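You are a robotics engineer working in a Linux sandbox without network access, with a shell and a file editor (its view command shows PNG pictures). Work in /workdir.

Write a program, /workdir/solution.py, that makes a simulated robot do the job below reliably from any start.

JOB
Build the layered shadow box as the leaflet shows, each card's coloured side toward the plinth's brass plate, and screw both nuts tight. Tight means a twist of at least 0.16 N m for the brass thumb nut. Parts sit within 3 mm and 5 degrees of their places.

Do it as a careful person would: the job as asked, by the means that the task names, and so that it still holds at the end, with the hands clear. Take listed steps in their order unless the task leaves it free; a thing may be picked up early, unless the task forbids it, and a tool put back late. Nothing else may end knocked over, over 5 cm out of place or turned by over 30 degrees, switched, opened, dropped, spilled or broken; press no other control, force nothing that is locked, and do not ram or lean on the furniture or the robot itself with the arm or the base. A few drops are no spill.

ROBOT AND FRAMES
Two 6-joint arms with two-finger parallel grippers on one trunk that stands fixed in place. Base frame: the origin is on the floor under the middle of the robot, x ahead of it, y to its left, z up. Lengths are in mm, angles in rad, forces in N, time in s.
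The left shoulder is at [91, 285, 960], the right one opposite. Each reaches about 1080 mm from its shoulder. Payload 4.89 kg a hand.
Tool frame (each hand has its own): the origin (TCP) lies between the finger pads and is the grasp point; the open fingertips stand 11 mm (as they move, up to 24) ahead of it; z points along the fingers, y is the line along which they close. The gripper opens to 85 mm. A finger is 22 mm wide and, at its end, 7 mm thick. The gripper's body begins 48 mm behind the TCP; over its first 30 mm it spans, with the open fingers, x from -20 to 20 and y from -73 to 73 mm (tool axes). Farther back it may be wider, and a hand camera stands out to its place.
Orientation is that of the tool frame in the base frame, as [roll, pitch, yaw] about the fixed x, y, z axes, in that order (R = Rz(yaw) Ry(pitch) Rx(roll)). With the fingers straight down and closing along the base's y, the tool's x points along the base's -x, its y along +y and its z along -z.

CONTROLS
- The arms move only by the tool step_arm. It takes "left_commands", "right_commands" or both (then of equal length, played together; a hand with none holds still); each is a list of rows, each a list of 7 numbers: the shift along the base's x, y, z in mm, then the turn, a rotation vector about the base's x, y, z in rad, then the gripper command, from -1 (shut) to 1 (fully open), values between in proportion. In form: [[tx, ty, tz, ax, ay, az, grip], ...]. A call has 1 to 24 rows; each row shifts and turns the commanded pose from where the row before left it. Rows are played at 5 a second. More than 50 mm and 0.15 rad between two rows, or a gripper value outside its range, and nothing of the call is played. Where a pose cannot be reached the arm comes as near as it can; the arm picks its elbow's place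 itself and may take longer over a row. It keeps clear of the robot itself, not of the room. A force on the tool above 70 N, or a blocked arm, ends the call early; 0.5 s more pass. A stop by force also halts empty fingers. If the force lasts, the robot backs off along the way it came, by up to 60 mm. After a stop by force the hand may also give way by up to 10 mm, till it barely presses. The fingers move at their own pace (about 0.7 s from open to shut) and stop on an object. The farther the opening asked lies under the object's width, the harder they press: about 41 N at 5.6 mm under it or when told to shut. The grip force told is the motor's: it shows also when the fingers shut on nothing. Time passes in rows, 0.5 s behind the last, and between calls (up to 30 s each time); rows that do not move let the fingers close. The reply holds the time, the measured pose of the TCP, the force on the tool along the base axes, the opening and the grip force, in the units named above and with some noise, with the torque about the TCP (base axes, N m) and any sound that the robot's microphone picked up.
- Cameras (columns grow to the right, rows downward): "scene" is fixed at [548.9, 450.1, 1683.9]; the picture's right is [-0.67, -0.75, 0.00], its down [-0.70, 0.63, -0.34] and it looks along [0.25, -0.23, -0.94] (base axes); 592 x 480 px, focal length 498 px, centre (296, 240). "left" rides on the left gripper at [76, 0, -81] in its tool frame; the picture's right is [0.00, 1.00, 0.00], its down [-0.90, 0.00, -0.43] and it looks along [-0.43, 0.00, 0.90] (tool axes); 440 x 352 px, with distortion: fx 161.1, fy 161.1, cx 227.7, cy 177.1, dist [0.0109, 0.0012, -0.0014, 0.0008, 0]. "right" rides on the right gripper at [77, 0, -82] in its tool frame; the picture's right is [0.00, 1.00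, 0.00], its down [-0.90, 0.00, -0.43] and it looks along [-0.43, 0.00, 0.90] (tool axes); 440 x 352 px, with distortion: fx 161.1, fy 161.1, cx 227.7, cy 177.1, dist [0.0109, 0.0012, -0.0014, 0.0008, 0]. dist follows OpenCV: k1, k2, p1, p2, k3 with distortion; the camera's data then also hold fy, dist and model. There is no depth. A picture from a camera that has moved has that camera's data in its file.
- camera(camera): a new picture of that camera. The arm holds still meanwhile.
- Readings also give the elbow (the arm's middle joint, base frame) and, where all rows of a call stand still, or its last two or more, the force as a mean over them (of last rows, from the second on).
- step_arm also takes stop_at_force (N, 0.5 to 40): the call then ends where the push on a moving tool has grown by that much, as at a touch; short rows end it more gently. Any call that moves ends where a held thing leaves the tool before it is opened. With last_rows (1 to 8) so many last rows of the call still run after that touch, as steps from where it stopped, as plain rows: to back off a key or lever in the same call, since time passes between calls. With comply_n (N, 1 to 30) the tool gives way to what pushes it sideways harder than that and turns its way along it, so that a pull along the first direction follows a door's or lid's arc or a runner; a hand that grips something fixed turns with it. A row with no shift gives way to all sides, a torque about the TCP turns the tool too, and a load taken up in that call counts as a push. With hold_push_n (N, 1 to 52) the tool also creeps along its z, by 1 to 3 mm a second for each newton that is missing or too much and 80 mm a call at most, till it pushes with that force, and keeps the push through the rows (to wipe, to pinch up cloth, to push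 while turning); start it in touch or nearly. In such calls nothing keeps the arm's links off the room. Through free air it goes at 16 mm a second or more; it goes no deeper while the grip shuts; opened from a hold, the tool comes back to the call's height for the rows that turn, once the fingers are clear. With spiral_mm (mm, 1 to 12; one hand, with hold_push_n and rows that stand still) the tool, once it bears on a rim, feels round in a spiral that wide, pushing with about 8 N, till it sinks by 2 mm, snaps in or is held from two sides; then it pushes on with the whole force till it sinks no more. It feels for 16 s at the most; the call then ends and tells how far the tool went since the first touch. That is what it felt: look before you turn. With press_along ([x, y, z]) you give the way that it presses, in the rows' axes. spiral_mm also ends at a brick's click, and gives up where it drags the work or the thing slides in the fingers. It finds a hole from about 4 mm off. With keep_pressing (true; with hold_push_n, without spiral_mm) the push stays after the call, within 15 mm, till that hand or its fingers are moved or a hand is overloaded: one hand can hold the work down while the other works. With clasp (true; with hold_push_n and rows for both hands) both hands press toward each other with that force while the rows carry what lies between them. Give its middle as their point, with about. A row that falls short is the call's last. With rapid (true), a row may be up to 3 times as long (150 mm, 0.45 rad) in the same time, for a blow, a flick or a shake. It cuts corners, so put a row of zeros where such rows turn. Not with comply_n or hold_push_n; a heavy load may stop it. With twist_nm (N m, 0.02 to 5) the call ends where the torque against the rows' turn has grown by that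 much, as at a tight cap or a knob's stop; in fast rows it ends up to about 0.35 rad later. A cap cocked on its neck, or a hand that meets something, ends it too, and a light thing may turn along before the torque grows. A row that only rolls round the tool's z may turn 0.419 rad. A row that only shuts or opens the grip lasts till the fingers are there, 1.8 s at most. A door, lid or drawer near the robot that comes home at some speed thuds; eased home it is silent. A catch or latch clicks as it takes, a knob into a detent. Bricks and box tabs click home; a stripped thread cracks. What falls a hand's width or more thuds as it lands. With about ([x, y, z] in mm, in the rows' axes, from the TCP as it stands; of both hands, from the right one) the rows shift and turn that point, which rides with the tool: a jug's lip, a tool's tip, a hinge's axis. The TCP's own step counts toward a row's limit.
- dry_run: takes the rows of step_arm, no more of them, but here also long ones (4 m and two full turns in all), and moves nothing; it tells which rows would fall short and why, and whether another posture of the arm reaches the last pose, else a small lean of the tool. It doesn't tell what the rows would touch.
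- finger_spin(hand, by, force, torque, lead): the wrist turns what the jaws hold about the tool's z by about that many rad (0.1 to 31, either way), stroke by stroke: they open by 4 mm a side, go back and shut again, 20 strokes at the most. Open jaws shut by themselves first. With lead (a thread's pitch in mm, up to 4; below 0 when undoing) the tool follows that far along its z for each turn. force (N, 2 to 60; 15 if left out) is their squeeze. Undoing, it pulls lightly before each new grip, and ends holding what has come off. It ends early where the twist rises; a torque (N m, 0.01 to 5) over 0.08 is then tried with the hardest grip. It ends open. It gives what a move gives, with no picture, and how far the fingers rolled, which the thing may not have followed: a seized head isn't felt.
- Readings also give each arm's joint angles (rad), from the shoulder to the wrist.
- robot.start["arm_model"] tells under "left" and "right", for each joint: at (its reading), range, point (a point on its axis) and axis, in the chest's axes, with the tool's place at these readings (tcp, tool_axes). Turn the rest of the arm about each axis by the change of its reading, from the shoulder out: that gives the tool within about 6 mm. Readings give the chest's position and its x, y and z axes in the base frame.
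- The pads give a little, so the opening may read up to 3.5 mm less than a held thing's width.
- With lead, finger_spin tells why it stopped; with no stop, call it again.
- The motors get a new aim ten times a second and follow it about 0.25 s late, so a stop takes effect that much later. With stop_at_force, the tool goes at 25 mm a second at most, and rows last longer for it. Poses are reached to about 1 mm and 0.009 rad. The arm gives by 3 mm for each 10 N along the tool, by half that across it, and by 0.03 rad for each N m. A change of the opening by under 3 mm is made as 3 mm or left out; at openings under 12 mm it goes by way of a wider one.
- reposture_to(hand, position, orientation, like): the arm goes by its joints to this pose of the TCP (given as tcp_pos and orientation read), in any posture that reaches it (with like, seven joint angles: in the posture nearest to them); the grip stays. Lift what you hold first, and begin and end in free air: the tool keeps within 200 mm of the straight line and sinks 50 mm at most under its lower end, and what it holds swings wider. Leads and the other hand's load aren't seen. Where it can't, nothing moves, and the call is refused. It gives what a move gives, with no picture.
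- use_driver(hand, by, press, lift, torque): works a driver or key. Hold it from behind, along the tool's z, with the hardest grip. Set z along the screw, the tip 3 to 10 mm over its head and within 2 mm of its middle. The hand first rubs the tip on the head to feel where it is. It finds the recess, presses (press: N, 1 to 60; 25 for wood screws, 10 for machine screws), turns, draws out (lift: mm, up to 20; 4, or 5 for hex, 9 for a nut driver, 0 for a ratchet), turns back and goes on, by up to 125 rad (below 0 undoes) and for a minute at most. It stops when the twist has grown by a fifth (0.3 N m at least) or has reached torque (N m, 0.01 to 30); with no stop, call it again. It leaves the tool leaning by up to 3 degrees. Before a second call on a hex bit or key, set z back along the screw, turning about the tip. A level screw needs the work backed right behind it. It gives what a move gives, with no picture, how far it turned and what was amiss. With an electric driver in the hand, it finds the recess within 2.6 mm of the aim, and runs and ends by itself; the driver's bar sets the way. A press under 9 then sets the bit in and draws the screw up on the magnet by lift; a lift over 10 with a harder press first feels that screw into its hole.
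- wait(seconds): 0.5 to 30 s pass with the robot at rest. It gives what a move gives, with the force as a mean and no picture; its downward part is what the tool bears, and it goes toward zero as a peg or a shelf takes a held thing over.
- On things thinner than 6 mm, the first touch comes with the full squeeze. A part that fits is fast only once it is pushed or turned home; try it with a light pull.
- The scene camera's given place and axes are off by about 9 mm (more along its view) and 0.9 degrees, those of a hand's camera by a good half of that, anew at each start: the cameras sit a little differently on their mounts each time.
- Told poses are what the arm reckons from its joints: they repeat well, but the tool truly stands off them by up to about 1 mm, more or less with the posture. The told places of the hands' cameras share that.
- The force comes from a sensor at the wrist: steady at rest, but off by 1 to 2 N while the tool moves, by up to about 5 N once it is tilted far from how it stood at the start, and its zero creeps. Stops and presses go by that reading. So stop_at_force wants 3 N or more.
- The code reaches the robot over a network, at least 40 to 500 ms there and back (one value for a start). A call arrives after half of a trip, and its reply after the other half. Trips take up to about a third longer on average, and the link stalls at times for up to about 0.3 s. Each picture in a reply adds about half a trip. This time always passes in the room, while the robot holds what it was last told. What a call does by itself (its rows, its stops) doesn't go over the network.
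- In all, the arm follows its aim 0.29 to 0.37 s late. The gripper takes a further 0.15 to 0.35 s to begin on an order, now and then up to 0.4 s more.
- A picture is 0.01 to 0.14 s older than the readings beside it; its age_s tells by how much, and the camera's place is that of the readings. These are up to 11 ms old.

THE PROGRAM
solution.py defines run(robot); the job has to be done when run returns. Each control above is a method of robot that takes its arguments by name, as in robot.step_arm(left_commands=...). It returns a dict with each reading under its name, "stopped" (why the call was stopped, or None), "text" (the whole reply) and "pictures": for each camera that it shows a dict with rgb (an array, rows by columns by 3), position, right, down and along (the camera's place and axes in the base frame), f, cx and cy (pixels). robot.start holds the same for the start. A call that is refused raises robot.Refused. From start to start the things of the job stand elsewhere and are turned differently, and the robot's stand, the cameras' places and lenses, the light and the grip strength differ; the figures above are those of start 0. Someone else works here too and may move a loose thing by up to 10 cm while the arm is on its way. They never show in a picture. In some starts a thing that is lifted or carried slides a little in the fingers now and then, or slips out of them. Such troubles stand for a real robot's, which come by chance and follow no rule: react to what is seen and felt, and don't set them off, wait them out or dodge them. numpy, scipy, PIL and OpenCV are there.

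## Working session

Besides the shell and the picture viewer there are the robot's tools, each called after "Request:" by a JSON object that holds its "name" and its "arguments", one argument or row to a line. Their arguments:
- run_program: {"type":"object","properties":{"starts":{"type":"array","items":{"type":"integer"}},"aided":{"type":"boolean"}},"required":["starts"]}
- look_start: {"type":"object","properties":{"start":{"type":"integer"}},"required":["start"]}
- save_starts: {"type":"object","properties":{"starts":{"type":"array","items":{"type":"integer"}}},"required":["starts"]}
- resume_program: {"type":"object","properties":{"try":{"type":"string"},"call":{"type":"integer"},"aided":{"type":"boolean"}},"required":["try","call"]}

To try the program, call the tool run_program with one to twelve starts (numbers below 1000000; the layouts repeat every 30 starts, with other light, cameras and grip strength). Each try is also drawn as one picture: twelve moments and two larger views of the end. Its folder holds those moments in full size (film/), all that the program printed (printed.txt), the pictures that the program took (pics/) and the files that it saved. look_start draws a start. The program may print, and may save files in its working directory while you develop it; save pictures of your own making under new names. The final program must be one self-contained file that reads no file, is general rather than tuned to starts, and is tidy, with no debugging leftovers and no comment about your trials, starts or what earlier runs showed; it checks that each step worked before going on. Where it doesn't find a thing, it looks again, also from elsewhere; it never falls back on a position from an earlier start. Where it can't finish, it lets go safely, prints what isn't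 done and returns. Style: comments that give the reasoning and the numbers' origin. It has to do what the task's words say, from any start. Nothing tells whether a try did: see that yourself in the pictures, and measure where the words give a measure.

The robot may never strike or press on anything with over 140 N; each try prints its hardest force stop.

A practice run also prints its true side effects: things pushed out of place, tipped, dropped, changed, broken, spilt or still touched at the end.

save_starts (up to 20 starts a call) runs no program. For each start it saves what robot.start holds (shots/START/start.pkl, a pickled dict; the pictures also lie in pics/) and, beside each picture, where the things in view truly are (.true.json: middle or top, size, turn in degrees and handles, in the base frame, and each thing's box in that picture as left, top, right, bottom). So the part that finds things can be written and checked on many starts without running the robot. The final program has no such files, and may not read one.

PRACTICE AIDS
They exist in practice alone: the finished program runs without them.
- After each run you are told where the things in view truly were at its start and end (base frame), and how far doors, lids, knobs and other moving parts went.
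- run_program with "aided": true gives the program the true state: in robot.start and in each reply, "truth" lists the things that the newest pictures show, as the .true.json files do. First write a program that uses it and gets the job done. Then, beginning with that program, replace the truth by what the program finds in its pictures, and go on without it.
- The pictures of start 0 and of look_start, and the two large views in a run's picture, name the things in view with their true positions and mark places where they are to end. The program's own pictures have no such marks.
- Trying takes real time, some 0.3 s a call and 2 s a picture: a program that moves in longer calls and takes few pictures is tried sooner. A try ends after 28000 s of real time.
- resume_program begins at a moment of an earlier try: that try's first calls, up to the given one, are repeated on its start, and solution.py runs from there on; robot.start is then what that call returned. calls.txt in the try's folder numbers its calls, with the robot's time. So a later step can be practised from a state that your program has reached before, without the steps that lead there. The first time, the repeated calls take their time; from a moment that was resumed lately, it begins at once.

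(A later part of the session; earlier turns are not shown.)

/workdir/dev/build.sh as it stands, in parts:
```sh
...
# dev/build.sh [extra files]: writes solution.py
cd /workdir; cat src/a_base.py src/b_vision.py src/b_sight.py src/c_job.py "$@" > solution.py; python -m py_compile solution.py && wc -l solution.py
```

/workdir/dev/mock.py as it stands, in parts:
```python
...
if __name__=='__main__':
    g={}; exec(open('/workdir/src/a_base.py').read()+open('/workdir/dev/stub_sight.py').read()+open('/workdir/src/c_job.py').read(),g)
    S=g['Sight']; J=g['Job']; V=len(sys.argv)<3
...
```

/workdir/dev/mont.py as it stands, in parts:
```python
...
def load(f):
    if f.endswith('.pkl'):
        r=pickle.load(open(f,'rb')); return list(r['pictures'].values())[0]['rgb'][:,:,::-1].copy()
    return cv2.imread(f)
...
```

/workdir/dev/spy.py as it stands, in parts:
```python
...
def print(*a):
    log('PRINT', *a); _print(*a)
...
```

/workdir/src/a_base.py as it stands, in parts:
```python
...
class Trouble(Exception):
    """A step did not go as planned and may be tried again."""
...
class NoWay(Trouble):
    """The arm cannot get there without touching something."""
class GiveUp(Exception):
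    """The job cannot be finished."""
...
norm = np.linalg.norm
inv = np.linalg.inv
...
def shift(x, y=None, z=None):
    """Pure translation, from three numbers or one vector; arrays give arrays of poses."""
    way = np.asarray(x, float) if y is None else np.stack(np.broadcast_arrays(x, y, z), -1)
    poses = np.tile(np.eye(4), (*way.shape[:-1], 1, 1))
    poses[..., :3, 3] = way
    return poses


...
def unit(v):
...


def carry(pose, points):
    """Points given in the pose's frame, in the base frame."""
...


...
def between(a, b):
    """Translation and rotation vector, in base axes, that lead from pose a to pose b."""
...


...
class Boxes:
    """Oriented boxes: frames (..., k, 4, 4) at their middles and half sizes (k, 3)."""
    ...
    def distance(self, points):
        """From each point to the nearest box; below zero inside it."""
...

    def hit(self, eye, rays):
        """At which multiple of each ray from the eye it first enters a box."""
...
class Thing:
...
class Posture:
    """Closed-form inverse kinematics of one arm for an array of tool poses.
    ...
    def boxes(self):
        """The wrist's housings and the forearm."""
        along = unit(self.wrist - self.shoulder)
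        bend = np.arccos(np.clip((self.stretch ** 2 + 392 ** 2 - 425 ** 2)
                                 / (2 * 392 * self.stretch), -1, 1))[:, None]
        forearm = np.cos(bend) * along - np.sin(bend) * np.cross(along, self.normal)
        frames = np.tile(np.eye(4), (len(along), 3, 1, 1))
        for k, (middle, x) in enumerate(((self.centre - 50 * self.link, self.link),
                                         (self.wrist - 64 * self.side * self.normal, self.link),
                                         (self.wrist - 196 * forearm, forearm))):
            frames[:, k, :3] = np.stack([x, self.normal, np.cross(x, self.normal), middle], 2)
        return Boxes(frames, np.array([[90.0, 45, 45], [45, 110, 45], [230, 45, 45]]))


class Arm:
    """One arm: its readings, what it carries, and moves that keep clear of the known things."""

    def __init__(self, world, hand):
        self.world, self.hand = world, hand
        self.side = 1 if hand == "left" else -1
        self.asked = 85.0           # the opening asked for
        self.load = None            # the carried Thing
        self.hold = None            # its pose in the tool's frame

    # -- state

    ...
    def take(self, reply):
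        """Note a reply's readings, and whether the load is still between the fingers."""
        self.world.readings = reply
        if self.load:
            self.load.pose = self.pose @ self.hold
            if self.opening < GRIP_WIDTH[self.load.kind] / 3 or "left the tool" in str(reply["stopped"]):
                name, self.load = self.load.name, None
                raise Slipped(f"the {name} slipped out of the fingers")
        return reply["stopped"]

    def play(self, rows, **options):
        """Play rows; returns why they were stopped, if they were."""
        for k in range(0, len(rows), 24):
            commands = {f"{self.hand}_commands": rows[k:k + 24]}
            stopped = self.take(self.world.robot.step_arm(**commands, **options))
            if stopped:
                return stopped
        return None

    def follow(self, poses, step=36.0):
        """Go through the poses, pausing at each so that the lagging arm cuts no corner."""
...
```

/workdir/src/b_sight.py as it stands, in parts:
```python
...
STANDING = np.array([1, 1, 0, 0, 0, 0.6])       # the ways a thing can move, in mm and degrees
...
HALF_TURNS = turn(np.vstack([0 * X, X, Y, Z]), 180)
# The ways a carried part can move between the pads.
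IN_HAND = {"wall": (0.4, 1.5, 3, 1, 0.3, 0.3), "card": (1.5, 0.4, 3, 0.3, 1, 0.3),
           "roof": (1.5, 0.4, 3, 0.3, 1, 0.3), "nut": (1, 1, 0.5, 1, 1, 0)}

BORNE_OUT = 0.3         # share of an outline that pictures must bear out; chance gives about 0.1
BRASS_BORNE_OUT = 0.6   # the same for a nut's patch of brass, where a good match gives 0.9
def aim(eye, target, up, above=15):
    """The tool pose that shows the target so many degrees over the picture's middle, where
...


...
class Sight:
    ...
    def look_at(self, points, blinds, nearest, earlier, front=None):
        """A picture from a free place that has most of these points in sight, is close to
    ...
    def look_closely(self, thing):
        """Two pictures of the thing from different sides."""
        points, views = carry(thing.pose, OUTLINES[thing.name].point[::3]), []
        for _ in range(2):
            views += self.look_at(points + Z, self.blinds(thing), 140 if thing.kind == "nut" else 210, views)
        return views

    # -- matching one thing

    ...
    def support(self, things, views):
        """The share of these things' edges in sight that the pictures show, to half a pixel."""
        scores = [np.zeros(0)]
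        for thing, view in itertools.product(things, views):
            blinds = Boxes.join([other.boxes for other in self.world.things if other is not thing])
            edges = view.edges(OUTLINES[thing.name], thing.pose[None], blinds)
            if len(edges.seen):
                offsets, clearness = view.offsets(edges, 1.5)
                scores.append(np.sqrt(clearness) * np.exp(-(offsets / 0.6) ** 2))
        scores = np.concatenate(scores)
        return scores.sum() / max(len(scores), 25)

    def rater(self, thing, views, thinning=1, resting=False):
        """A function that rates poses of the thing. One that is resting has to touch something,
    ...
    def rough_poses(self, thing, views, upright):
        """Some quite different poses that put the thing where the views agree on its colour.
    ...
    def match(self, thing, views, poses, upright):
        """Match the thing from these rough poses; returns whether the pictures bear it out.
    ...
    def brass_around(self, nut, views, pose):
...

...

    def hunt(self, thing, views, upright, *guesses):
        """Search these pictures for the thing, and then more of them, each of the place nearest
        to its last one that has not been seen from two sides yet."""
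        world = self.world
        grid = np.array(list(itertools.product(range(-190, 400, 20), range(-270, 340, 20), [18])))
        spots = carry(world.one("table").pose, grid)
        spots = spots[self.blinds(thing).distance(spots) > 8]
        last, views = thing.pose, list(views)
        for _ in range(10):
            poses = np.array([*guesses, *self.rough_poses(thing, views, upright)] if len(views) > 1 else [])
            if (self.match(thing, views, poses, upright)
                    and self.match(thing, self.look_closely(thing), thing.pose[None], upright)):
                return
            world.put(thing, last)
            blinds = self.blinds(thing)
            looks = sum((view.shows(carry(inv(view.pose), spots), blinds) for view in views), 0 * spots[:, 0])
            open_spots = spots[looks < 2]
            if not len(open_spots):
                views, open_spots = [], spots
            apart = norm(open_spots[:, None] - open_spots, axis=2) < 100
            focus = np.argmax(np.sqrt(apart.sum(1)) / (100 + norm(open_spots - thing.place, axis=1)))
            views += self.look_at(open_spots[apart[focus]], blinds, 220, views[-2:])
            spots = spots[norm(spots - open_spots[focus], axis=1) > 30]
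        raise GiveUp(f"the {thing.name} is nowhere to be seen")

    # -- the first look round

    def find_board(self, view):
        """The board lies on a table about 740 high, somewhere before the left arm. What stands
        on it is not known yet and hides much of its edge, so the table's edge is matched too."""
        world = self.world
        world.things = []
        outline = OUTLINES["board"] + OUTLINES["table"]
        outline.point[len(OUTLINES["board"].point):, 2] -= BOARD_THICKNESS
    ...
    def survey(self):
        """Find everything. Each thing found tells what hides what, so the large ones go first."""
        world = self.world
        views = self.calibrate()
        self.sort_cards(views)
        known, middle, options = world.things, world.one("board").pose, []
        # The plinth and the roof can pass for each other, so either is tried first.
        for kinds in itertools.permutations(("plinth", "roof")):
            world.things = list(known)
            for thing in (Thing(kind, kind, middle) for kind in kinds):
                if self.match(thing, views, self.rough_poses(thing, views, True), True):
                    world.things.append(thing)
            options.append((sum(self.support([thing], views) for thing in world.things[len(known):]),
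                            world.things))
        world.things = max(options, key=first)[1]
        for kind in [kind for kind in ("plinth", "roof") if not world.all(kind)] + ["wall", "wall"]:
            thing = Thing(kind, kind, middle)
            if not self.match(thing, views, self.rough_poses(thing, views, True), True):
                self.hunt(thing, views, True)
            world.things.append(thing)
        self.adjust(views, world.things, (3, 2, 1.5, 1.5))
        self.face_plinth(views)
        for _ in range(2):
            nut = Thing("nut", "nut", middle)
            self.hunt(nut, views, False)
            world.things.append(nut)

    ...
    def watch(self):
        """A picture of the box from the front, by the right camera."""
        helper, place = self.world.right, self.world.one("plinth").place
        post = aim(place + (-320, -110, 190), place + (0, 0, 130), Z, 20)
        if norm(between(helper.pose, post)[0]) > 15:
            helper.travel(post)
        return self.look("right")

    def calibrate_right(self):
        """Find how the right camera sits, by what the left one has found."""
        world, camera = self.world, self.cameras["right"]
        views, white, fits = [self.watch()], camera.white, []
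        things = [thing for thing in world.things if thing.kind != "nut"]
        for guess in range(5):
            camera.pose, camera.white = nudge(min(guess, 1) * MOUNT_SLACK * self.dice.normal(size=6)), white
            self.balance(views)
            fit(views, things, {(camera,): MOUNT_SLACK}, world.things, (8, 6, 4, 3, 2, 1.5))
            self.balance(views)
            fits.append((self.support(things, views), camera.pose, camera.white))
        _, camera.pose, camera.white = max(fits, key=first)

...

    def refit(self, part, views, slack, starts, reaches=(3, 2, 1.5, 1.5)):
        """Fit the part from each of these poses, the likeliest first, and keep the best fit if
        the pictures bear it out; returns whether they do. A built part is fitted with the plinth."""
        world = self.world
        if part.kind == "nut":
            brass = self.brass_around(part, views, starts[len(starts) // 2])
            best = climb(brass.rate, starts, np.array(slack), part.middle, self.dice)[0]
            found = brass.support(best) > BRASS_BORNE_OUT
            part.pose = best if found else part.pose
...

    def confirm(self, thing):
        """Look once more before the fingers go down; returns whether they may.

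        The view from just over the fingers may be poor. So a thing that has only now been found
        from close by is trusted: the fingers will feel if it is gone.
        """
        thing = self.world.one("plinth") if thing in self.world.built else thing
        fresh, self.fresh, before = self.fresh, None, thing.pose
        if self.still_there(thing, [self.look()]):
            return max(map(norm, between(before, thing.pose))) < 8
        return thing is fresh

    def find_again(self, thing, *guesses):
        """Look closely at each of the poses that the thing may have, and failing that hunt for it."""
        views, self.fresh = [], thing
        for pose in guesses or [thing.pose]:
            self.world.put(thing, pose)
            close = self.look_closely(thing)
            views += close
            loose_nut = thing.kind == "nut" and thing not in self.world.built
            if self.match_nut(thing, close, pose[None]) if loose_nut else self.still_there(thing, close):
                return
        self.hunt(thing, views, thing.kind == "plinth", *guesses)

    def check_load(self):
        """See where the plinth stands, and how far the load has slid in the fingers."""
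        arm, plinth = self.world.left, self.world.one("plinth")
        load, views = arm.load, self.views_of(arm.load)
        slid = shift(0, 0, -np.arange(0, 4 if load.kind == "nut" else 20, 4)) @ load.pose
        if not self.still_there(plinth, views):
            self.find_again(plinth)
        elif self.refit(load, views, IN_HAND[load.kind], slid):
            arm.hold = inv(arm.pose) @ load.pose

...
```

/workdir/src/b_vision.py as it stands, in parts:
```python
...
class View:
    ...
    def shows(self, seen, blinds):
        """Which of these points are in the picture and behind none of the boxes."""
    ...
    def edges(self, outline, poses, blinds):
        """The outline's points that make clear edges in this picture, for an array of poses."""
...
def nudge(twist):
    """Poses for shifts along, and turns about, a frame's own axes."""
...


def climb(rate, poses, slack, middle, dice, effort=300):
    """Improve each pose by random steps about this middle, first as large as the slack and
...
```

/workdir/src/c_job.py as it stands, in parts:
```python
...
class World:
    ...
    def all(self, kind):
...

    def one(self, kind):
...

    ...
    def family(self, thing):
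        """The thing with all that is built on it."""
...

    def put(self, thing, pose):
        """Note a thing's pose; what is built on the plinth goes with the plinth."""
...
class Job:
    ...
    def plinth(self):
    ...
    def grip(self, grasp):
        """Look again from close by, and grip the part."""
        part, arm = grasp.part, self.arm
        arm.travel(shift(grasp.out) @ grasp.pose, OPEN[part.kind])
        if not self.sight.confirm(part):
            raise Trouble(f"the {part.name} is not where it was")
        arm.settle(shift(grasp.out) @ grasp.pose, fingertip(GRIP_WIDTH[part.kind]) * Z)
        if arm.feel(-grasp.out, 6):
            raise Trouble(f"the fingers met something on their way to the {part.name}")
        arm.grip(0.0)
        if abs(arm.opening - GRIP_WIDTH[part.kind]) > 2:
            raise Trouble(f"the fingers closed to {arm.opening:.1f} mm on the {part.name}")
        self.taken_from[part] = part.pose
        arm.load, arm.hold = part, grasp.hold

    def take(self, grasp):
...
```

```bash
cd /workdir
python - <<'EOF'
def sub(f, a, b):
    s=open(f).read(); assert s.count(a)==1, (f, a, s.count(a)); open(f,'w').write(s.replace(a,b))
def cut(f, a, b, new):
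    s=open(f).read(); i=s.index(a); j=s.index(b,i); open(f,'w').write(s[:i]+new+s[j:])
A='src/a_base.py'; S='src/b_sight.py'; J='src/c_job.py'
cut(A,'''        """The wrist's housings and the forearm."""''','class Arm:','''        """The wrist's housings, the forearm, and the upper arm, which lies 138 inward of it."""
        along, inward = unit(self.wrist - self.shoulder), -self.side * self.normal
        bend = np.arccos(np.clip((self.stretch ** 2 + 392 ** 2 - 425 ** 2)
                                 / (2 * 392 * self.stretch), -1, 1))[:, None]
        forearm = np.cos(bend) * along - np.sin(bend) * np.cross(along, self.normal)
        upper = self.wrist - 392 * forearm - self.shoulder
        frames = np.tile(np.eye(4), (len(along), 4, 1, 1))
        for k, (middle, x) in enumerate(((self.centre - 50 * self.link, self.link),
                                         (self.wrist + 64 * inward, self.link),
                                         (self.wrist - 196 * forearm, forearm),
                                         (self.shoulder + upper / 2 + 138 * inward, unit(upper)))):
            frames[:, k, :3] = np.stack([x, self.normal, np.cross(x, self.normal), middle], 2)
        return Boxes(frames, np.array([[90.0, 45, 45], [45, 110, 45], [230, 45, 45], [275, 70, 65]]))


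''')
sub(A,'''        return reply["stopped"]

''','''        return reply["stopped"]

''')
sub(A,'''        if stopped:
            raise Trouble(f"the {self.hand} arm was {stopped}")
''','''        if stopped:
            raise Trouble(f"the {self.hand} arm was {stopped}")
        if max(map(norm, between(self.pose, poses[-1]))) > 10:
            raise NoWay(f"the {self.hand} arm fell short of its goal")
''')
sub(A,'''        self.hold = None            # its pose in the tool's frame
''','''        self.hold = None            # its pose in the tool's frame
        self.first_hold = None      # the same as it was when the fingers shut
''')

# --- sight
sub(S,'''                scores.append(np.sqrt(clearness) * np.exp(-(offsets / 0.6) ** 2))
''','''                leeway = 0.5 * np.hypot(1, view.focal / edges.seen[:, 2])
                scores.append(np.sqrt(clearness) * np.exp(-(offsets / leeway) ** 2))
''')
sub(S,'''that the pictures show, to half a pixel."""''','''that the pictures show, to within half a
        pixel and half a millimetre."""''')
cut(S,'    def hunt(self','    # -- the first look round','''    def hunt(self, thing, views, upright, guesses=(), patience=12):
        """Search these pictures for the thing, and then more of them, each of the place nearest
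        to its last one that has not been seen from two sides yet. Returns whether it is found."""
        world, blinds = self.world, self.blinds(thing)
        grid = np.array(list(itertools.product(range(-190, 280, 20), range(-270, 340, 20), [18])))
        spots = carry(world.one("table").pose, grid)
        spots = spots[(blinds.distance(spots) > 8) & np.isinf(blinds.hit(spots, 0 * spots + Z))]
        last, views = thing.pose, list(views)
        for left in range(patience, -1, -1):
            poses = np.array([*guesses, *self.rough_poses(thing, views, upright)] if len(views) > 1 else [])
            if (self.match(thing, views, poses, upright)
                    and self.match(thing, self.look_closely(thing), thing.pose[None], upright)):
                return True
            world.put(thing, last)
            looks = sum((view.shows(carry(inv(view.pose), spots), blinds) for view in views), 0 * spots[:, 0])
            open_spots = spots[looks < 2]
            if not len(open_spots):
                views, open_spots = [], spots
            apart = norm(open_spots[:, None] - open_spots, axis=2) < 100
            focus = np.argmax(np.sqrt(apart.sum(1)) / (100 + norm(open_spots - thing.place, axis=1)))
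            views += self.look_at(open_spots[apart[focus]], blinds, 220, views[-2:]) if left else []
            spots = spots[norm(spots - open_spots[focus], axis=1) > 30]
        return False

    def find_nuts(self, views, patience):
        """Look for the nuts that have not been found yet."""
        world = self.world
        while len(world.all("nut")) < 2:
            nut = Thing("nut", "nut", world.one("board").pose)
            if not self.hunt(nut, views, False, patience=patience):
                return
            world.things.append(nut)

''')
sub(S,'''            if not self.match(thing, views, self.rough_poses(thing, views, True), True):
                self.hunt(thing, views, True)
            world.things.append(thing)
''','''            if not (self.match(thing, views, self.rough_poses(thing, views, True), True)
                    or self.hunt(thing, views, True)):
                raise GiveUp(f"the {kind} is nowhere to be seen")
            world.things.append(thing)
''')
sub(S,'''        for _ in range(2):
            nut = Thing("nut", "nut", middle)
            self.hunt(nut, views, False)
            world.things.append(nut)
''','''        self.find_nuts(views, 3)        # one that hides behind a card shows once the cards are in
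''')
sub(S,'''        post = aim(place + (-320, -110, 190), place + (0, 0, 130), Z, 20)
''','''        # Held upright, the camera would bring the wrist's last joint to its end.
        post = aim(place + (-320, -110, 190), place + (0, 0, 130), Z + 0.8 * Y, 20)
''')
sub(S,'''        things = [thing for thing in world.things if thing.kind != "nut"]
''','''        things = [thing for thing in world.things if thing.kind != "nut"]
''')
cut(S,'    def refit(self','    def confirm(self','''    def landmarks(self, thing):
        """The thing, and of the box on a plinth what has clear edges: the cards stand in shade."""
        return [part for part in self.world.family(thing) if part is thing or part.kind in ("wall", "roof")]

    def refit(self, part, views, slack, starts, reaches=(3, 2, 1.5, 1.5)):
        """Fit the part from each of these poses, the likeliest first, and keep the best fit if
        the pictures bear it out; returns whether they do. A built part is fitted with the plinth."""
        world = self.world
        if part.kind == "nut":
            brass = self.brass_around(part, views, starts[len(starts) // 2])
            best = climb(brass.rate, starts, np.array(slack), part.middle, self.dice)[0]
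            found = brass.support(best) > BRASS_BORNE_OUT
            part.pose = best if found else part.pose
            return found
        base = world.one("plinth") if part in world.built else part
        things, marks = world.family(base), list(dict.fromkeys([part, *self.landmarks(base)]))
        loose = {(mark,): PLAY for mark in marks if mark is not base}
        loose.update({tuple(things): 2 * STANDING, tuple(world.family(part)): slack})

        def restore(poses):
            for thing, pose in zip(things, poses):
                thing.pose = pose

        def verdict():
            # Among many look-alike edges, a match off the likeliest pose has to be clearly better.
            support = self.support(self.landmarks(part), views)
            moved = norm(carry(part.pose, part.middle) - carry(starts[0], part.middle))
            return support - 0.07 * np.clip(moved / 2.5 - 1, 0, 1), support, [thing.pose for thing in things]

        begun = [thing.pose for thing in things]
        world.put(part, starts[0])
        fits = [verdict()]
        for start in starts:
            restore(begun)
            world.put(part, start)
            fit(views, marks, loose, world.things, reaches)
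            fits.append(verdict())
        _, support, poses = max(fits, key=first)
        restore(poses if support > BORNE_OUT else begun)
        return support > BORNE_OUT

    def rivals(self, thing, views):
        """Poses to compare with the thing's. A wall looks much the same when turned round, and a
        plinth or roof that has been pushed along its own edges still matches in part."""
        if thing.kind == "wall":
            return [thing.pose @ shift(thing.middle) @ HALF_TURNS[3] @ shift(-thing.middle)]
        if thing.kind not in ("plinth", "roof"):
            return []
        top = next((part for part in self.world.family(thing) if part.kind == "roof"), thing)
        rate = self.rater(top, views, 1 + len(OUTLINES[top.name].point) // 100)
        twists = self.dice.uniform(-1, 1, (600, 6)) * (1, 1, 0, 0, 0, 0.3) * (self.dice.random((600, 6)) < 0.7)
        starts = top.pose @ nudge(twists * self.dice.choice((15, 50), (600, 1)))
        best = climb(rate, starts[np.argsort(-rate(starts, 4.0))[:8]], 4 * STANDING, top.middle, self.dice)
        return best[:2] @ inv(top.pose) @ thing.pose

    def still_there(self, thing, views):
        """Follow a shift of the thing; returns whether it is in sight near where it was."""
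        # A card's foot stays in its holder, but it may lean by 4 degrees.
        slack = (1, 0.5, 0, 1.5, 0, 0.3) if thing.kind == "card" else 2.5 * STANDING
        starts = np.array([thing.pose, *self.rivals(thing, views)])
        return self.refit(thing, views, slack, starts, (5, 3, 2, 1.5, 1.5))

''')
sub(S,'''"roof": (1.5, 0.4, 3, 0.3, 1, 0.3), "nut": (1, 1, 0.5, 1, 1, 0)}
''','''"roof": (1.5, 0.4, 3, 0.3, 1, 0.3), "nut": (1, 1, 1, 0, 0, 0)}
PLAY = (0.5, 0.5, 0.5, 0.3, 0.3, 0.3)           # of a wall or the roof on the rods
''')
sub(S,'''"card": (1.5, 0.4, 3, 0.3, 1, 0.3),''','''"card": (1.5, 0.4, 3, 0.3, 2, 0.3),''')
sub(S,'''        self.hunt(thing, views, thing.kind == "plinth", *guesses)
''','''        if not self.hunt(thing, views, thing.kind == "plinth", guesses):
            raise GiveUp(f"the {thing.name} is nowhere to be seen")
''')
sub(S,'''        slid = shift(0, 0, -np.arange(0, 4 if load.kind == "nut" else 20, 4)) @ load.pose
''','''        slides = shift(0, 0, -np.arange(0, 4 if load.kind == "nut" else 16, 4))
        slid = np.array([load.pose, *(slides @ arm.pose @ arm.first_hold)])
''')
sub(J,'''        arm.load, arm.hold = part, grasp.hold
''','''        arm.load, arm.hold, arm.first_hold = part, grasp.hold, grasp.hold
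''')
EOF
cat > /tmp/p2.py <<'EOF'
exec(open('/workdir/dev/lab.py').read())
for place in ((855,255,749),(876,305,749),(855,355,749),(838,320,749),(863,254,749)):
    place=np.array(place,float)
    for up in (Z+.8*Y,Z-.8*Y,Z+1.5*Y):
        p=aim(place+(-320,-110,190),place+(0,0,130),up,20); P=Posture(-1,p[None]); print(place,up,p[:3,3],p[:3,2],P.roll,P.skew,P.stretch,P.wrist[0],P.centre[0])
EOF
python /tmp/p2.py | head -9
```

```text
[855. 255. 749.] [0.  0.8 1. ] [620.93 132.08 869.82] [ 0.92  0.38 -0.1 ] [145.95] [17.83] [570.17] [472.17 -62.78 793.85] [398.03  40.84 893.33]
[855. 255. 749.] [ 0.  -0.8  1. ] [594.35 210.39 871.63] [ 0.96  0.27 -0.1 ] [137.73] [34.17] [636.95] [451.59  55.01 796.5 ] [362.29 146.12 895.77]
[855. 255. 749.] [0.  1.5 1. ] [627.76 119.63 883.43] [ 0.91  0.39 -0.12] [129.43] [14.7] [555.53] [476.34 -83.13 812.36] [407.22  24.09 911.64]
[876. 305. 749.] [0.  0.8 1. ] [641.93 182.08 869.82] [ 0.92  0.38 -0.1 ] [146.2] [20.14] [622.12] [497.21  -9.78 793.87] [419.03  90.84 893.33]
[876. 305. 749.] [ 0.  -0.8  1. ] [615.35 260.39 871.63] [ 0.96  0.27 -0.1 ] [137.52] [35.52] [690.18] [474.6  107.   796.53] [383.29 196.12 895.77]
[876. 305. 749.] [0.  1.5 1. ] [648.76 169.63 883.43] [ 0.91  0.39 -0.12] [129.75] [17.2] [607.51] [501.87 -30.09 812.38] [428.22  74.09 911.64]
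[855. 355. 749.] [0.  0.8 1. ] [620.93 232.08 869.82] [ 0.92  0.38 -0.1 ] [146.73] [24.73] [651.83] [483.8   46.57 793.91] [398.03 140.84 893.33]
[855. 355. 749.] [ 0.  -0.8  1. ] [594.35 310.39 871.63] [ 0.96  0.27 -0.1 ] [136.92] [39.32] [724.92] [458.98 162.77 796.61] [362.29 246.12 895.77]
[855. 355. 749.] [0.  1.5 1. ] [627.76 219.63 883.43] [ 0.91  0.39 -0.12] [130.37] [21.89] [636.21] [488.95  26.08 812.43] [407.22 124.09 911.64]
```

```bash
cd /workdir && ls -la . src dev && wc -l src/*.py && cat src/a_base.py
```

```text
.:
total 48
drwxr-xr-x  9 agent agent 4096 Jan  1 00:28 .
drwxr-xr-x 22 root  root  4096 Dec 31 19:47 ..
drwxr-xr-x  2 agent agent 4096 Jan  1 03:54 __pycache__
drwxr-xr-x  2 agent agent 4096 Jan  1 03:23 dev
drwxr-xr-x  2 agent agent 4096 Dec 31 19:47 pics
drwxr-xr-x 55 agent agent 4096 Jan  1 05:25 runs
drwxr-xr-x 32 agent agent 4096 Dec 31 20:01 shots
-rw-r--r--  1 agent agent  330 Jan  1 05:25 solution.py
drwxr-xr-x  2 agent agent 4096 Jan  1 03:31 src
drwxr-xr-x  3 agent agent 4096 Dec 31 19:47 start0

dev:
total 104
drwxr-xr-x 2 agent agent 4096 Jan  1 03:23 .
drwxr-xr-x 9 agent agent 4096 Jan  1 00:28 ..
-rwxr-xr-x 1 agent agent  210 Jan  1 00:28 build.sh
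-rw-r--r-- 1 agent agent  868 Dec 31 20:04 ex1.py
-rw-r--r-- 1 agent agent 1645 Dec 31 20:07 ex2.py
-rw-r--r-- 1 agent agent 2661 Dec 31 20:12 ex3.py
-rw-r--r-- 1 agent agent 2151 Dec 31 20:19 ex4.py
-rw-r--r-- 1 agent agent 1376 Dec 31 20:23 ex5.py
-rw-r--r-- 1 agent agent  673 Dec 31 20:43 ex6.py
-rw-r--r-- 1 agent agent 2013 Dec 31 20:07 exlib.py
-rw-r--r-- 1 agent agent  523 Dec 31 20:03 geo.py
-rw-r--r-- 1 agent agent 4840 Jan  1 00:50 lab.py
-rwxr-xr-x 1 agent agent  308 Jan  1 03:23 lg.sh
-rw-r--r-- 1 agent agent 3937 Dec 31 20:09 meas.py
-rw-r--r-- 1 agent agent 2959 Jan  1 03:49 mock.py
-rwxr-xr-x 1 agent agent  209 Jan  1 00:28 mockall.sh
-rw-r--r-- 1 agent agent  864 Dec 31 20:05 mont.py
-rw-r--r-- 1 agent agent  266 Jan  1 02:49 only_survey.py
-rwxr-xr-x 1 agent agent  216 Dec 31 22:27 par.sh
-rw-r--r-- 1 agent agent  338 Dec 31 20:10 r1.py
-rw-r--r-- 1 agent agent  656 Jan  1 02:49 smoke.py
-rw-r--r-- 1 agent agent 4116 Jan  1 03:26 spy.py
-rw-r--r-- 1 agent agent 7017 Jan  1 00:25 stub_sight.py

src:
total 112
drwxr-xr-x 2 agent agent  4096 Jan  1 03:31 .
drwxr-xr-x 9 agent agent  4096 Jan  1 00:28 ..
-rw-r--r-- 1 agent agent 19462 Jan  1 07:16 a_base.py
-rw-r--r-- 1 agent agent 31437 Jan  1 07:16 b_sight.py
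-rw-r--r-- 1 agent agent 23537 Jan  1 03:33 b_vision.py
-rw-r--r-- 1 agent agent 28425 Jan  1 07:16 c_job.py
   448 src/a_base.py
   566 src/b_sight.py
   444 src/b_vision.py
   629 src/c_job.py
  2087 total
"""Build the layered shadow box and screw its two thumb nuts tight.

The left arm does the work, because the right one cannot reach the plinth. The right hand
serves as a second camera that sees a carried card from the front.

Lengths are in mm and angles in degrees. A pose is a 4x4 matrix in the base frame.
"""
import collections
import contextlib
import itertools
import operator

import cv2
import numpy as np
from scipy.optimize import linear_sum_assignment
from scipy.sparse.csgraph import dijkstra
from scipy.spatial.transform import Rotation


class Trouble(Exception):
    """A step did not go as planned and may be tried again."""


class Slipped(Trouble):
    """The carried part has left the fingers."""


class NoWay(Trouble):
    """The arm cannot get there without touching something."""


class GiveUp(Exception):
    """The job cannot be finished."""


# ------------------------------------------------------------------------------- geometry

X, Y, Z = np.eye(3)
DOWN = np.diag([-1.0, 1.0, -1.0, 1.0])     # fingers straight down, camera toward the robot
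norm = np.linalg.norm
inv = np.linalg.inv
first = operator.itemgetter(0)             # options are tuples that begin with their merit


def shift(x, y=None, z=None):
    """Pure translation, from three numbers or one vector; arrays give arrays of poses."""
    way = np.asarray(x, float) if y is None else np.stack(np.broadcast_arrays(x, y, z), -1)
    poses = np.tile(np.eye(4), (*way.shape[:-1], 1, 1))
    poses[..., :3, 3] = way
    return poses


def turn(axis, angle=1.0):
    """Pure rotation by the rotation vector axis * angle; arrays give arrays of poses."""
    spin = np.asarray(angle, float)[..., None] * axis
    poses = shift(0 * spin)
    poses[..., :3, :3] = Rotation.from_rotvec(spin, degrees=True).as_matrix()
    return poses


def unit(v):
    return v / np.maximum(norm(v, axis=-1, keepdims=True), 1e-9)


def carry(pose, points):
    """Points given in the pose's frame, in the base frame."""
    return np.asarray(points, float) @ pose[:3, :3].T + pose[:3, 3]


def frame(origin, z, x_hint):
    """The pose with this z axis whose x axis is nearest to x_hint."""
    pose = shift(origin)
    pose[:3, 2] = unit(np.asarray(z, float))
    pose[:3, 1] = unit(np.cross(pose[:3, 2], x_hint))
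    pose[:3, 0] = np.cross(pose[:3, 1], pose[:3, 2])
    return pose


def between(a, b):
    """Translation and rotation vector, in base axes, that lead from pose a to pose b."""
    spin = Rotation.from_matrix(b[:3, :3] @ a[:3, :3].T).as_rotvec(degrees=True)
    return b[:3, 3] - a[:3, 3], spin


def sweep(a, b, step=12.0):
    """Poses along the straight way from a to b; a degree moves the wrist by about 3 mm."""
    way, spin = between(a, b)
    share = np.linspace(0, 1, int((norm(way) + 3 * norm(spin)) / step) + 2)[:, None]
    poses = np.tile(a, (len(share), 1, 1))
    poses[:, :3, 3] += share * way
    poses[:, :3, :3] = Rotation.from_rotvec(share * spin, degrees=True).as_matrix() @ a[:3, :3]
    return poses


def tilt_of(pose):
    return np.degrees(np.arccos(np.clip(pose[2, 2], -1, 1)))


def yaw_of(pose):
    return np.degrees(np.arctan2(pose[1, 0], pose[0, 0]))


class Boxes:
    """Oriented boxes: frames (..., k, 4, 4) at their middles and half sizes (k, 3)."""

    def __init__(self, frames, half):
        self.frames, self.half = frames, half

    @staticmethod
    def of(*extents):
        """From (x0, x1, y0, y1, z0, z1) tuples."""
        ends = np.array(extents, float).reshape(-1, 3, 2)
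        return Boxes(shift(ends.mean(2)), np.ptp(ends, axis=2) / 2)

    @staticmethod
    def join(sets):
        sets = sets or [Boxes.of()]
        return Boxes(np.concatenate([s.frames for s in sets], axis=-3),
                     np.concatenate([s.half for s in sets]))

    def at(self, poses):
        return Boxes(poses[..., None, :, :] @ self.frames, self.half)

    def gaps(self, others, cap=30.0):
        """For each of this set's poses, the clearance of each box to each of the fixed boxes
        `others`, at most cap."""
        frames = self.frames.reshape(-1, len(self.half), 4, 4)
        local = np.einsum("mij,nkj->nkmi", inv(others.frames)[:, :3], frames[..., 3])
        rough = norm(np.maximum(abs(local) - others.half, 0), axis=-1)
        n, k, m = np.nonzero(rough - norm(self.half, axis=1)[:, None] < cap)
        # Separating-axis test on the pairs that are near: 3 + 3 face normals, 9 edge pairs.
        rel = inv(others.frames)[m] @ frames[n, k]
        r, t, a, b = rel[:, :3, :3], rel[:, :3, 3], others.half[m], self.half[k]
        q = abs(r)
        i, j = [1, 2, 0], [2, 0, 1]
        edges = (abs(t[:, j, None] * r[:, i] - t[:, i, None] * r[:, j])
                 - a[:, i, None] * q[:, j] - a[:, j, None] * q[:, i]
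                 - b[:, None, i] * q[:, :, j] - b[:, None, j] * q[:, :, i])
        edges = np.where(q < 0.999, edges / np.sqrt(np.maximum(1 - q * q, 1e-6)), -np.inf)
        apart = np.hstack([abs(t) - a - np.einsum("pij,pj->pi", q, b),
                           abs(np.einsum("pij,pi->pj", r, t)) - b - np.einsum("pij,pi->pj", q, a),
                           edges.reshape(-1, 9)]).max(1)
        gaps = np.full(rough.shape, cap)
        gaps[n, k, m] = np.minimum(apart, cap)
        return gaps

    def gap(self, others, cap=30.0):
        return self.gaps(others, cap).min((1, 2), initial=cap)

    def distance(self, points):
        """From each point to the nearest box; below zero inside it."""
        least = np.full(len(points), np.inf)
        for back, half in zip(inv(self.frames), self.half):
            least = np.minimum(least, (abs(carry(back, points)) - half).max(1))
        return least

    def hit(self, eye, rays):
        """At which multiple of each ray from the eye it first enters a box."""
        least = np.full(len(rays), np.inf)
        for back, half in zip(inv(self.frames), self.half):
            start, ray = carry(back, eye), rays @ back[:3, :3].T + 1e-9
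            near, far = (-half - start) / ray, (half - start) / ray
            enter, leave = np.minimum(near, far).max(1), np.maximum(near, far).min(1)
            least = np.where((0 < enter) & (enter < np.minimum(leave, least)), enter, least)
        return least


# ------------------------------------------------------------------------------- the parts
# Sizes were measured in calibrated pictures. Each part's origin is the middle of its foot.

PLINTH_TOP = 20.0           # the brass plate is on the plinth's -y face
ROD_X, ROD_TOP = 70.0, 141.0
WALL_X, WALL_HEIGHT = 67.0, 101.0       # a wall's middle; its grooves face its own +x
CARD_HEIGHT = 100.0         # a card's coloured side is its -y face
GROOVE_PITCH = 14.0
ROOF_THICKNESS, CREST_TOP = 8.0, 38.0
NUT_COLLAR, NUT_HEAD, NUT_HEIGHT = 5.0, 10.0, 15.0      # the head's underside, middle and top
BOARD_THICKNESS = 9.0
ROOM_WALL = 350.0           # from the middle of the board's place on the table

# The leaflet's order, from the back of the box to the front.
LAYERS = ("yellow card", "pink card", "purple card", "blue card", "green card", "black card",
          "clear pane")

SOLIDS = {
    "plinth": Boxes.of((-88, 88, -62, 62, 0, PLINTH_TOP),
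                       (-73, -67, -3, 3, PLINTH_TOP, ROD_TOP), (67, 73, -3, 3, PLINTH_TOP, ROD_TOP)),
    "wall": Boxes.of((-10, 4, -56, 56, 0, WALL_HEIGHT), (-10, 10, -52, 52, 0, WALL_HEIGHT)),
    "card": Boxes.of((-62, 62, -1.5, 1.5, 0, CARD_HEIGHT)),
    "roof": Boxes.of(*((-88, 88, y0, y1, 0, ROOF_THICKNESS) for y0, y1 in ((-9, 9), (-62, -48), (48, 62))),
                     (-88, -50, -62, 62, 0, ROOF_THICKNESS), (50, 88, -62, 62, 0, ROOF_THICKNESS),
                     (-26, 26, -6, 6, ROOF_THICKNESS, CREST_TOP)),
    "nut": Boxes.of((-12, 12, -12, 12, 0, NUT_HEIGHT)),
    "holder": Boxes.of((-44, 44, -10, -2, 0, 14), (-44, 44, 2, 10, 0, 14)),
    "pin": Boxes.of((-3, 3, -3, 3, 0, 21)),
    # The board's origin is the middle of its top, with x pointing away from the robot.
    "board": Boxes.of((-180, 180, -255, 255, -BOARD_THICKNESS, 0)),
    # The table's origin lies under the board's; the room's wall runs along its left edge.
    "table": Boxes.of((-200, 400, -280, 340, -40, 0), (-900, 600, ROOM_WALL, 450, -700, 1200)),
    # The leaflet's origin is the middle of its lower edge; x runs up its leaning face.
    "leaflet": Boxes.of((0, 305, -210, 210, -10, 0)),
}
GRIP_WIDTH = {"wall": 20.0, "card": 3.0, "roof": 12.0, "nut": 24.0}


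class Thing:
    def __init__(self, name, kind, pose):
        self.name, self.kind, self.pose = name, kind, pose

    @property
    def boxes(self):
        return SOLIDS[self.kind].at(self.pose)

    @property
    def place(self):
        return self.pose[:3, 3]

    @property
    def middle(self):
        """The middle of its main box, in its own frame."""
        return SOLIDS[self.kind].frames[0, :3, 3]


# ------------------------------------------------------------------------------- the arms


def fingertip(opening):
    """How far the fingertips stand ahead of the TCP: they swing on links 57 mm long."""
    return 24.2 - 57 + np.sqrt(57 ** 2 - (opening / 2 - 5) ** 2)


def gripper_boxes(opening):
    """Pads, fingers, knuckles, palm, camera and flange in the tool's frame."""
    tip, inner = fingertip(opening), opening / 2
    knuckle = 63 + opening / 8.5
    sides = [(-x, x, s * inner, s * (inner + y), back, front) for s in (-1, 1)
             for x, y, back, front in ((11, 7.5, tip - 38, tip), (14, 32, tip - 62, tip - 30),
                                       (20, 16 + (knuckle - inner) / 2, -55, tip - 62))]
    return Boxes.of(*sides, (-20, 20, -inner, inner, -55, -48),
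                    (-20, 20, -knuckle, knuckle, -84, -55),
                    (-38, 38, -44, 44, -150, -78), (38, 108, -24, 24, -120, -70),
                    (-42, 42, -42, 42, -285, -150))


class Posture:
    """Closed-form inverse kinematics of one arm for an array of tool poses.

    The lengths are read off robot.start["arm_model"]: the base axis stands at (60, +-420),
    the shoulder at z 960, the links are 425 and 392 long, the wrist's centre lies 242 behind
    the TCP and 134 inward of the arm's plane, and the wrist's two offsets are 100 and 127.
    """

    def __init__(self, side, poses):
        self.shoulder = np.array([60.0, 420.0 * side, 960.0])
        z = poses[:, :3, 2]
        self.centre = poses[:, :3, 3] - 242 * z
        out = self.centre - self.shoulder
        heading = (np.arctan2(out[:, 1], out[:, 0])
                   + side * np.arcsin(134 / np.maximum(norm(out[:, :2], axis=1), 135)))
        self.normal = np.stack([-np.sin(heading), np.cos(heading), 0 * heading], 1)
        self.link = unit(np.cross(z, self.normal))
        self.wrist = self.centre - 100 * self.link + 127 * side * self.normal
        self.stretch = norm(self.wrist - self.shoulder, axis=1)
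        self.roll = np.degrees(np.arccos(np.clip(-(poses[:, :3, 0] * self.link).sum(1), -1, 1)))
        self.skew = np.degrees(np.arcsin(np.clip(abs((z * self.normal).sum(1)), 0, 1)))
        self.side = side

    def spare(self, room_wall):
        """The least reserve, in mm or degrees, to any of the arm's limits."""
        return np.min([814 - self.stretch,              # 817 is a straight elbow
                       self.stretch - 200,
                       168 - self.roll,                 # the last joint turns +-175
                       65 - self.skew,                  # at 90 the wrist is singular
                       room_wall - 88 - self.wrist[:, 1]], axis=0)  # its housing is 75 thick

    def boxes(self):
        """The wrist's housings, the forearm, and the upper arm, which lies 138 inward of it."""
        along, inward = unit(self.wrist - self.shoulder), -self.side * self.normal
        bend = np.arccos(np.clip((self.stretch ** 2 + 392 ** 2 - 425 ** 2)
                                 / (2 * 392 * self.stretch), -1, 1))[:, None]
        forearm = np.cos(bend) * along - np.sin(bend) * np.cross(along, self.normal)
        upper = self.wrist - 392 * forearm - self.shoulder
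        frames = np.tile(np.eye(4), (len(along), 4, 1, 1))
        for k, (middle, x) in enumerate(((self.centre - 50 * self.link, self.link),
                                         (self.wrist + 64 * inward, self.link),
                                         (self.wrist - 196 * forearm, forearm),
                                         (self.shoulder + upper / 2 + 138 * inward, unit(upper)))):
            frames[:, k, :3] = np.stack([x, self.normal, np.cross(x, self.normal), middle], 2)
        return Boxes(frames, np.array([[90.0, 45, 45], [45, 110, 45], [230, 45, 45], [275, 70, 65]]))


class Arm:
    """One arm: its readings, what it carries, and moves that keep clear of the known things."""

    def __init__(self, world, hand):
        self.world, self.hand = world, hand
        self.side = 1 if hand == "left" else -1
        self.asked = 85.0           # the opening asked for
        self.load = None            # the carried Thing
        self.hold = None            # its pose in the tool's frame
        self.first_hold = None      # the same as it was when the fingers shut

    # -- state

    def reading(self, name):
        return self.world.readings[f"{self.hand}_{name}"]

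    @property
    def pose(self):
        pose = shift(self.reading("tcp_pos"))
        pose[:3, :3] = Rotation.from_euler("xyz", self.reading("orientation")).as_matrix()
        return pose

    @property
    def opening(self):
        return self.reading("opening")

    def boxes(self, poses=None, opening=None):
        poses = self.pose[None] if poses is None else poses
        opening = self.opening if opening is None else opening
        return Boxes.join([gripper_boxes(opening).at(poses), Posture(self.side, poses).boxes()])

    def laden(self, poses, opening):
        """The arm's boxes with those of its load."""
        load = [SOLIDS[self.load.kind].at(poses @ self.hold)] if self.load else []
        return Boxes.join([self.boxes(poses, opening), *load])

    def spare(self, poses):
        return Posture(self.side, poses).spare(self.world.room_wall)

    # -- planning

    def route(self, goal, margin):
        """Poses to pass on the way to the goal, or None: the shortest way through a small
        graph of poses above both ends, whose edges are checked only when a way uses them."""
        start = self.pose
        fixed = self.world.obstacles(self, self.load)

        def free(poses):
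            gaps = self.laden(poses, max(self.opening, self.asked)).gaps(fixed)
            return np.c_[gaps.reshape(len(poses), -1), self.spare(poses) + margin]

        nodes = [start, goal]
        for end in (start, goal):
            home = unit((Posture(self.side, end[None]).shoulder - end[:3, 3]) * (1, 1, 0))
            nodes += [shift(up * Z + back * home) @ end
                      for up in (0, 25, 60, 100, 150) for back in (0, 20, 50, 120) if up + back]
            nodes += [shift(-back * end[:3, 2]) @ end for back in (30, 80)]
        for x, y, z in itertools.product((560, 700), (150, 320), (1020, 1100)):
            place = shift(x, y if self.side > 0 else y - 400, z)
            nodes += [place @ turn(Z, yaw) @ DOWN for yaw in (-120, -50, 50, 120)]
        nodes = np.array(nodes)
        room = free(nodes)
        if room[1].min() < -3:
            return None
        # What is close together at either end may stay as close on the way.
        need = np.minimum(margin, room[:2].min(0) - 1.5)
        nodes = nodes[(room >= need).all(1)]
        cosine = (np.einsum("aij,bij->ab", nodes[:, :3, :3], nodes[:, :3, :3]) - 1) / 2
        cost = (40 + norm(nodes[:, None, :3, 3] - nodes[None, :, :3, 3], axis=2)
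                + 4 * np.degrees(np.arccos(np.clip(cosine, -1, 1))))
        checked = set()
        while True:
            length, before = dijkstra(cost, indices=0, return_predecessors=True)
            if np.isinf(length[1]):
                return None
            way = [1]
            while way[0]:
                way.insert(0, before[way[0]])
            for a, b in zip(way, way[1:]):
                if (a, b) not in checked:
                    if (free(sweep(nodes[a], nodes[b])) < need).any():
                        cost[a, b] = cost[b, a] = np.inf
                        break
                    checked.add((a, b))
            else:
                return list(nodes[way[1:]])

    # -- moving

    def rows(self, way=np.zeros(3), spin=np.zeros(3), step=36.0, swing=7.5):
        """Equal rows for a straight move, each of at most step mm and swing degrees."""
        count = int(np.ceil(max(norm(way) / step, norm(spin) / swing, 1e-6)))
        row = [*(np.asarray(way) / count), *np.radians(spin / count), self.asked / 42.5 - 1]
        return [[float(v) for v in row]] * count

    def take(self, reply):
        """Note a reply's readings, and whether the load is still between the fingers."""
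        self.world.readings = reply
        if self.load:
            self.load.pose = self.pose @ self.hold
            if self.opening < GRIP_WIDTH[self.load.kind] / 3 or "left the tool" in str(reply["stopped"]):
                name, self.load = self.load.name, None
                raise Slipped(f"the {name} slipped out of the fingers")
        return reply["stopped"]

    def play(self, rows, **options):
        """Play rows; returns why they were stopped, if they were."""
        for k in range(0, len(rows), 24):
            commands = {f"{self.hand}_commands": rows[k:k + 24]}
            stopped = self.take(self.world.robot.step_arm(**commands, **options))
            if stopped:
                return stopped
        return None

    def follow(self, poses, step=36.0):
        """Go through the poses, pausing at each so that the lagging arm cuts no corner."""
        rows = []
        for a, b in zip([self.pose] + poses, poses):
            rows += self.rows(*between(a, b), step) + self.rows()
        stopped = self.play(rows)
        if stopped:
            raise Trouble(f"the {self.hand} arm was {stopped}")
        if max(map(norm, between(self.pose, poses[-1]))) > 10:
            raise NoWay(f"the {self.hand} arm fell short of its goal")

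    def travel(self, goal, opening=None):
        if opening is not None:
            self.asked = opening
        way = self.route(goal, 10.0) or self.route(goal, 4.0) or self.route(goal, 1.0)
        if way is None:
            raise NoWay(f"no free way for the {self.hand} arm")
        self.follow(way)

    def settle(self, goal, point=np.zeros(3)):
        """Go straight to the goal and take out what is left of the error at this tool point."""
        self.follow([goal], step=15.0)
        for _ in range(3):
            error = carry(goal, point) - carry(self.pose, point)
            spin = between(self.pose, goal)[1]
            if norm(spin) > 0.45:
                self.follow([goal])
            elif norm(error) > 0.35:
                self.follow([shift(error) @ self.pose])
            else:
                break

    def feel(self, way, force, speed=25.0):
        """Move straight until the push grows by force; returns whether it touched."""
        return bool(self.play(self.rows(way, step=speed / 5) + self.rows(), stop_at_force=force))

    def grip(self, opening):
        self.asked = opening
        self.play(self.rows())

    def release(self, opening):
        self.load = None
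        self.grip(opening)
```

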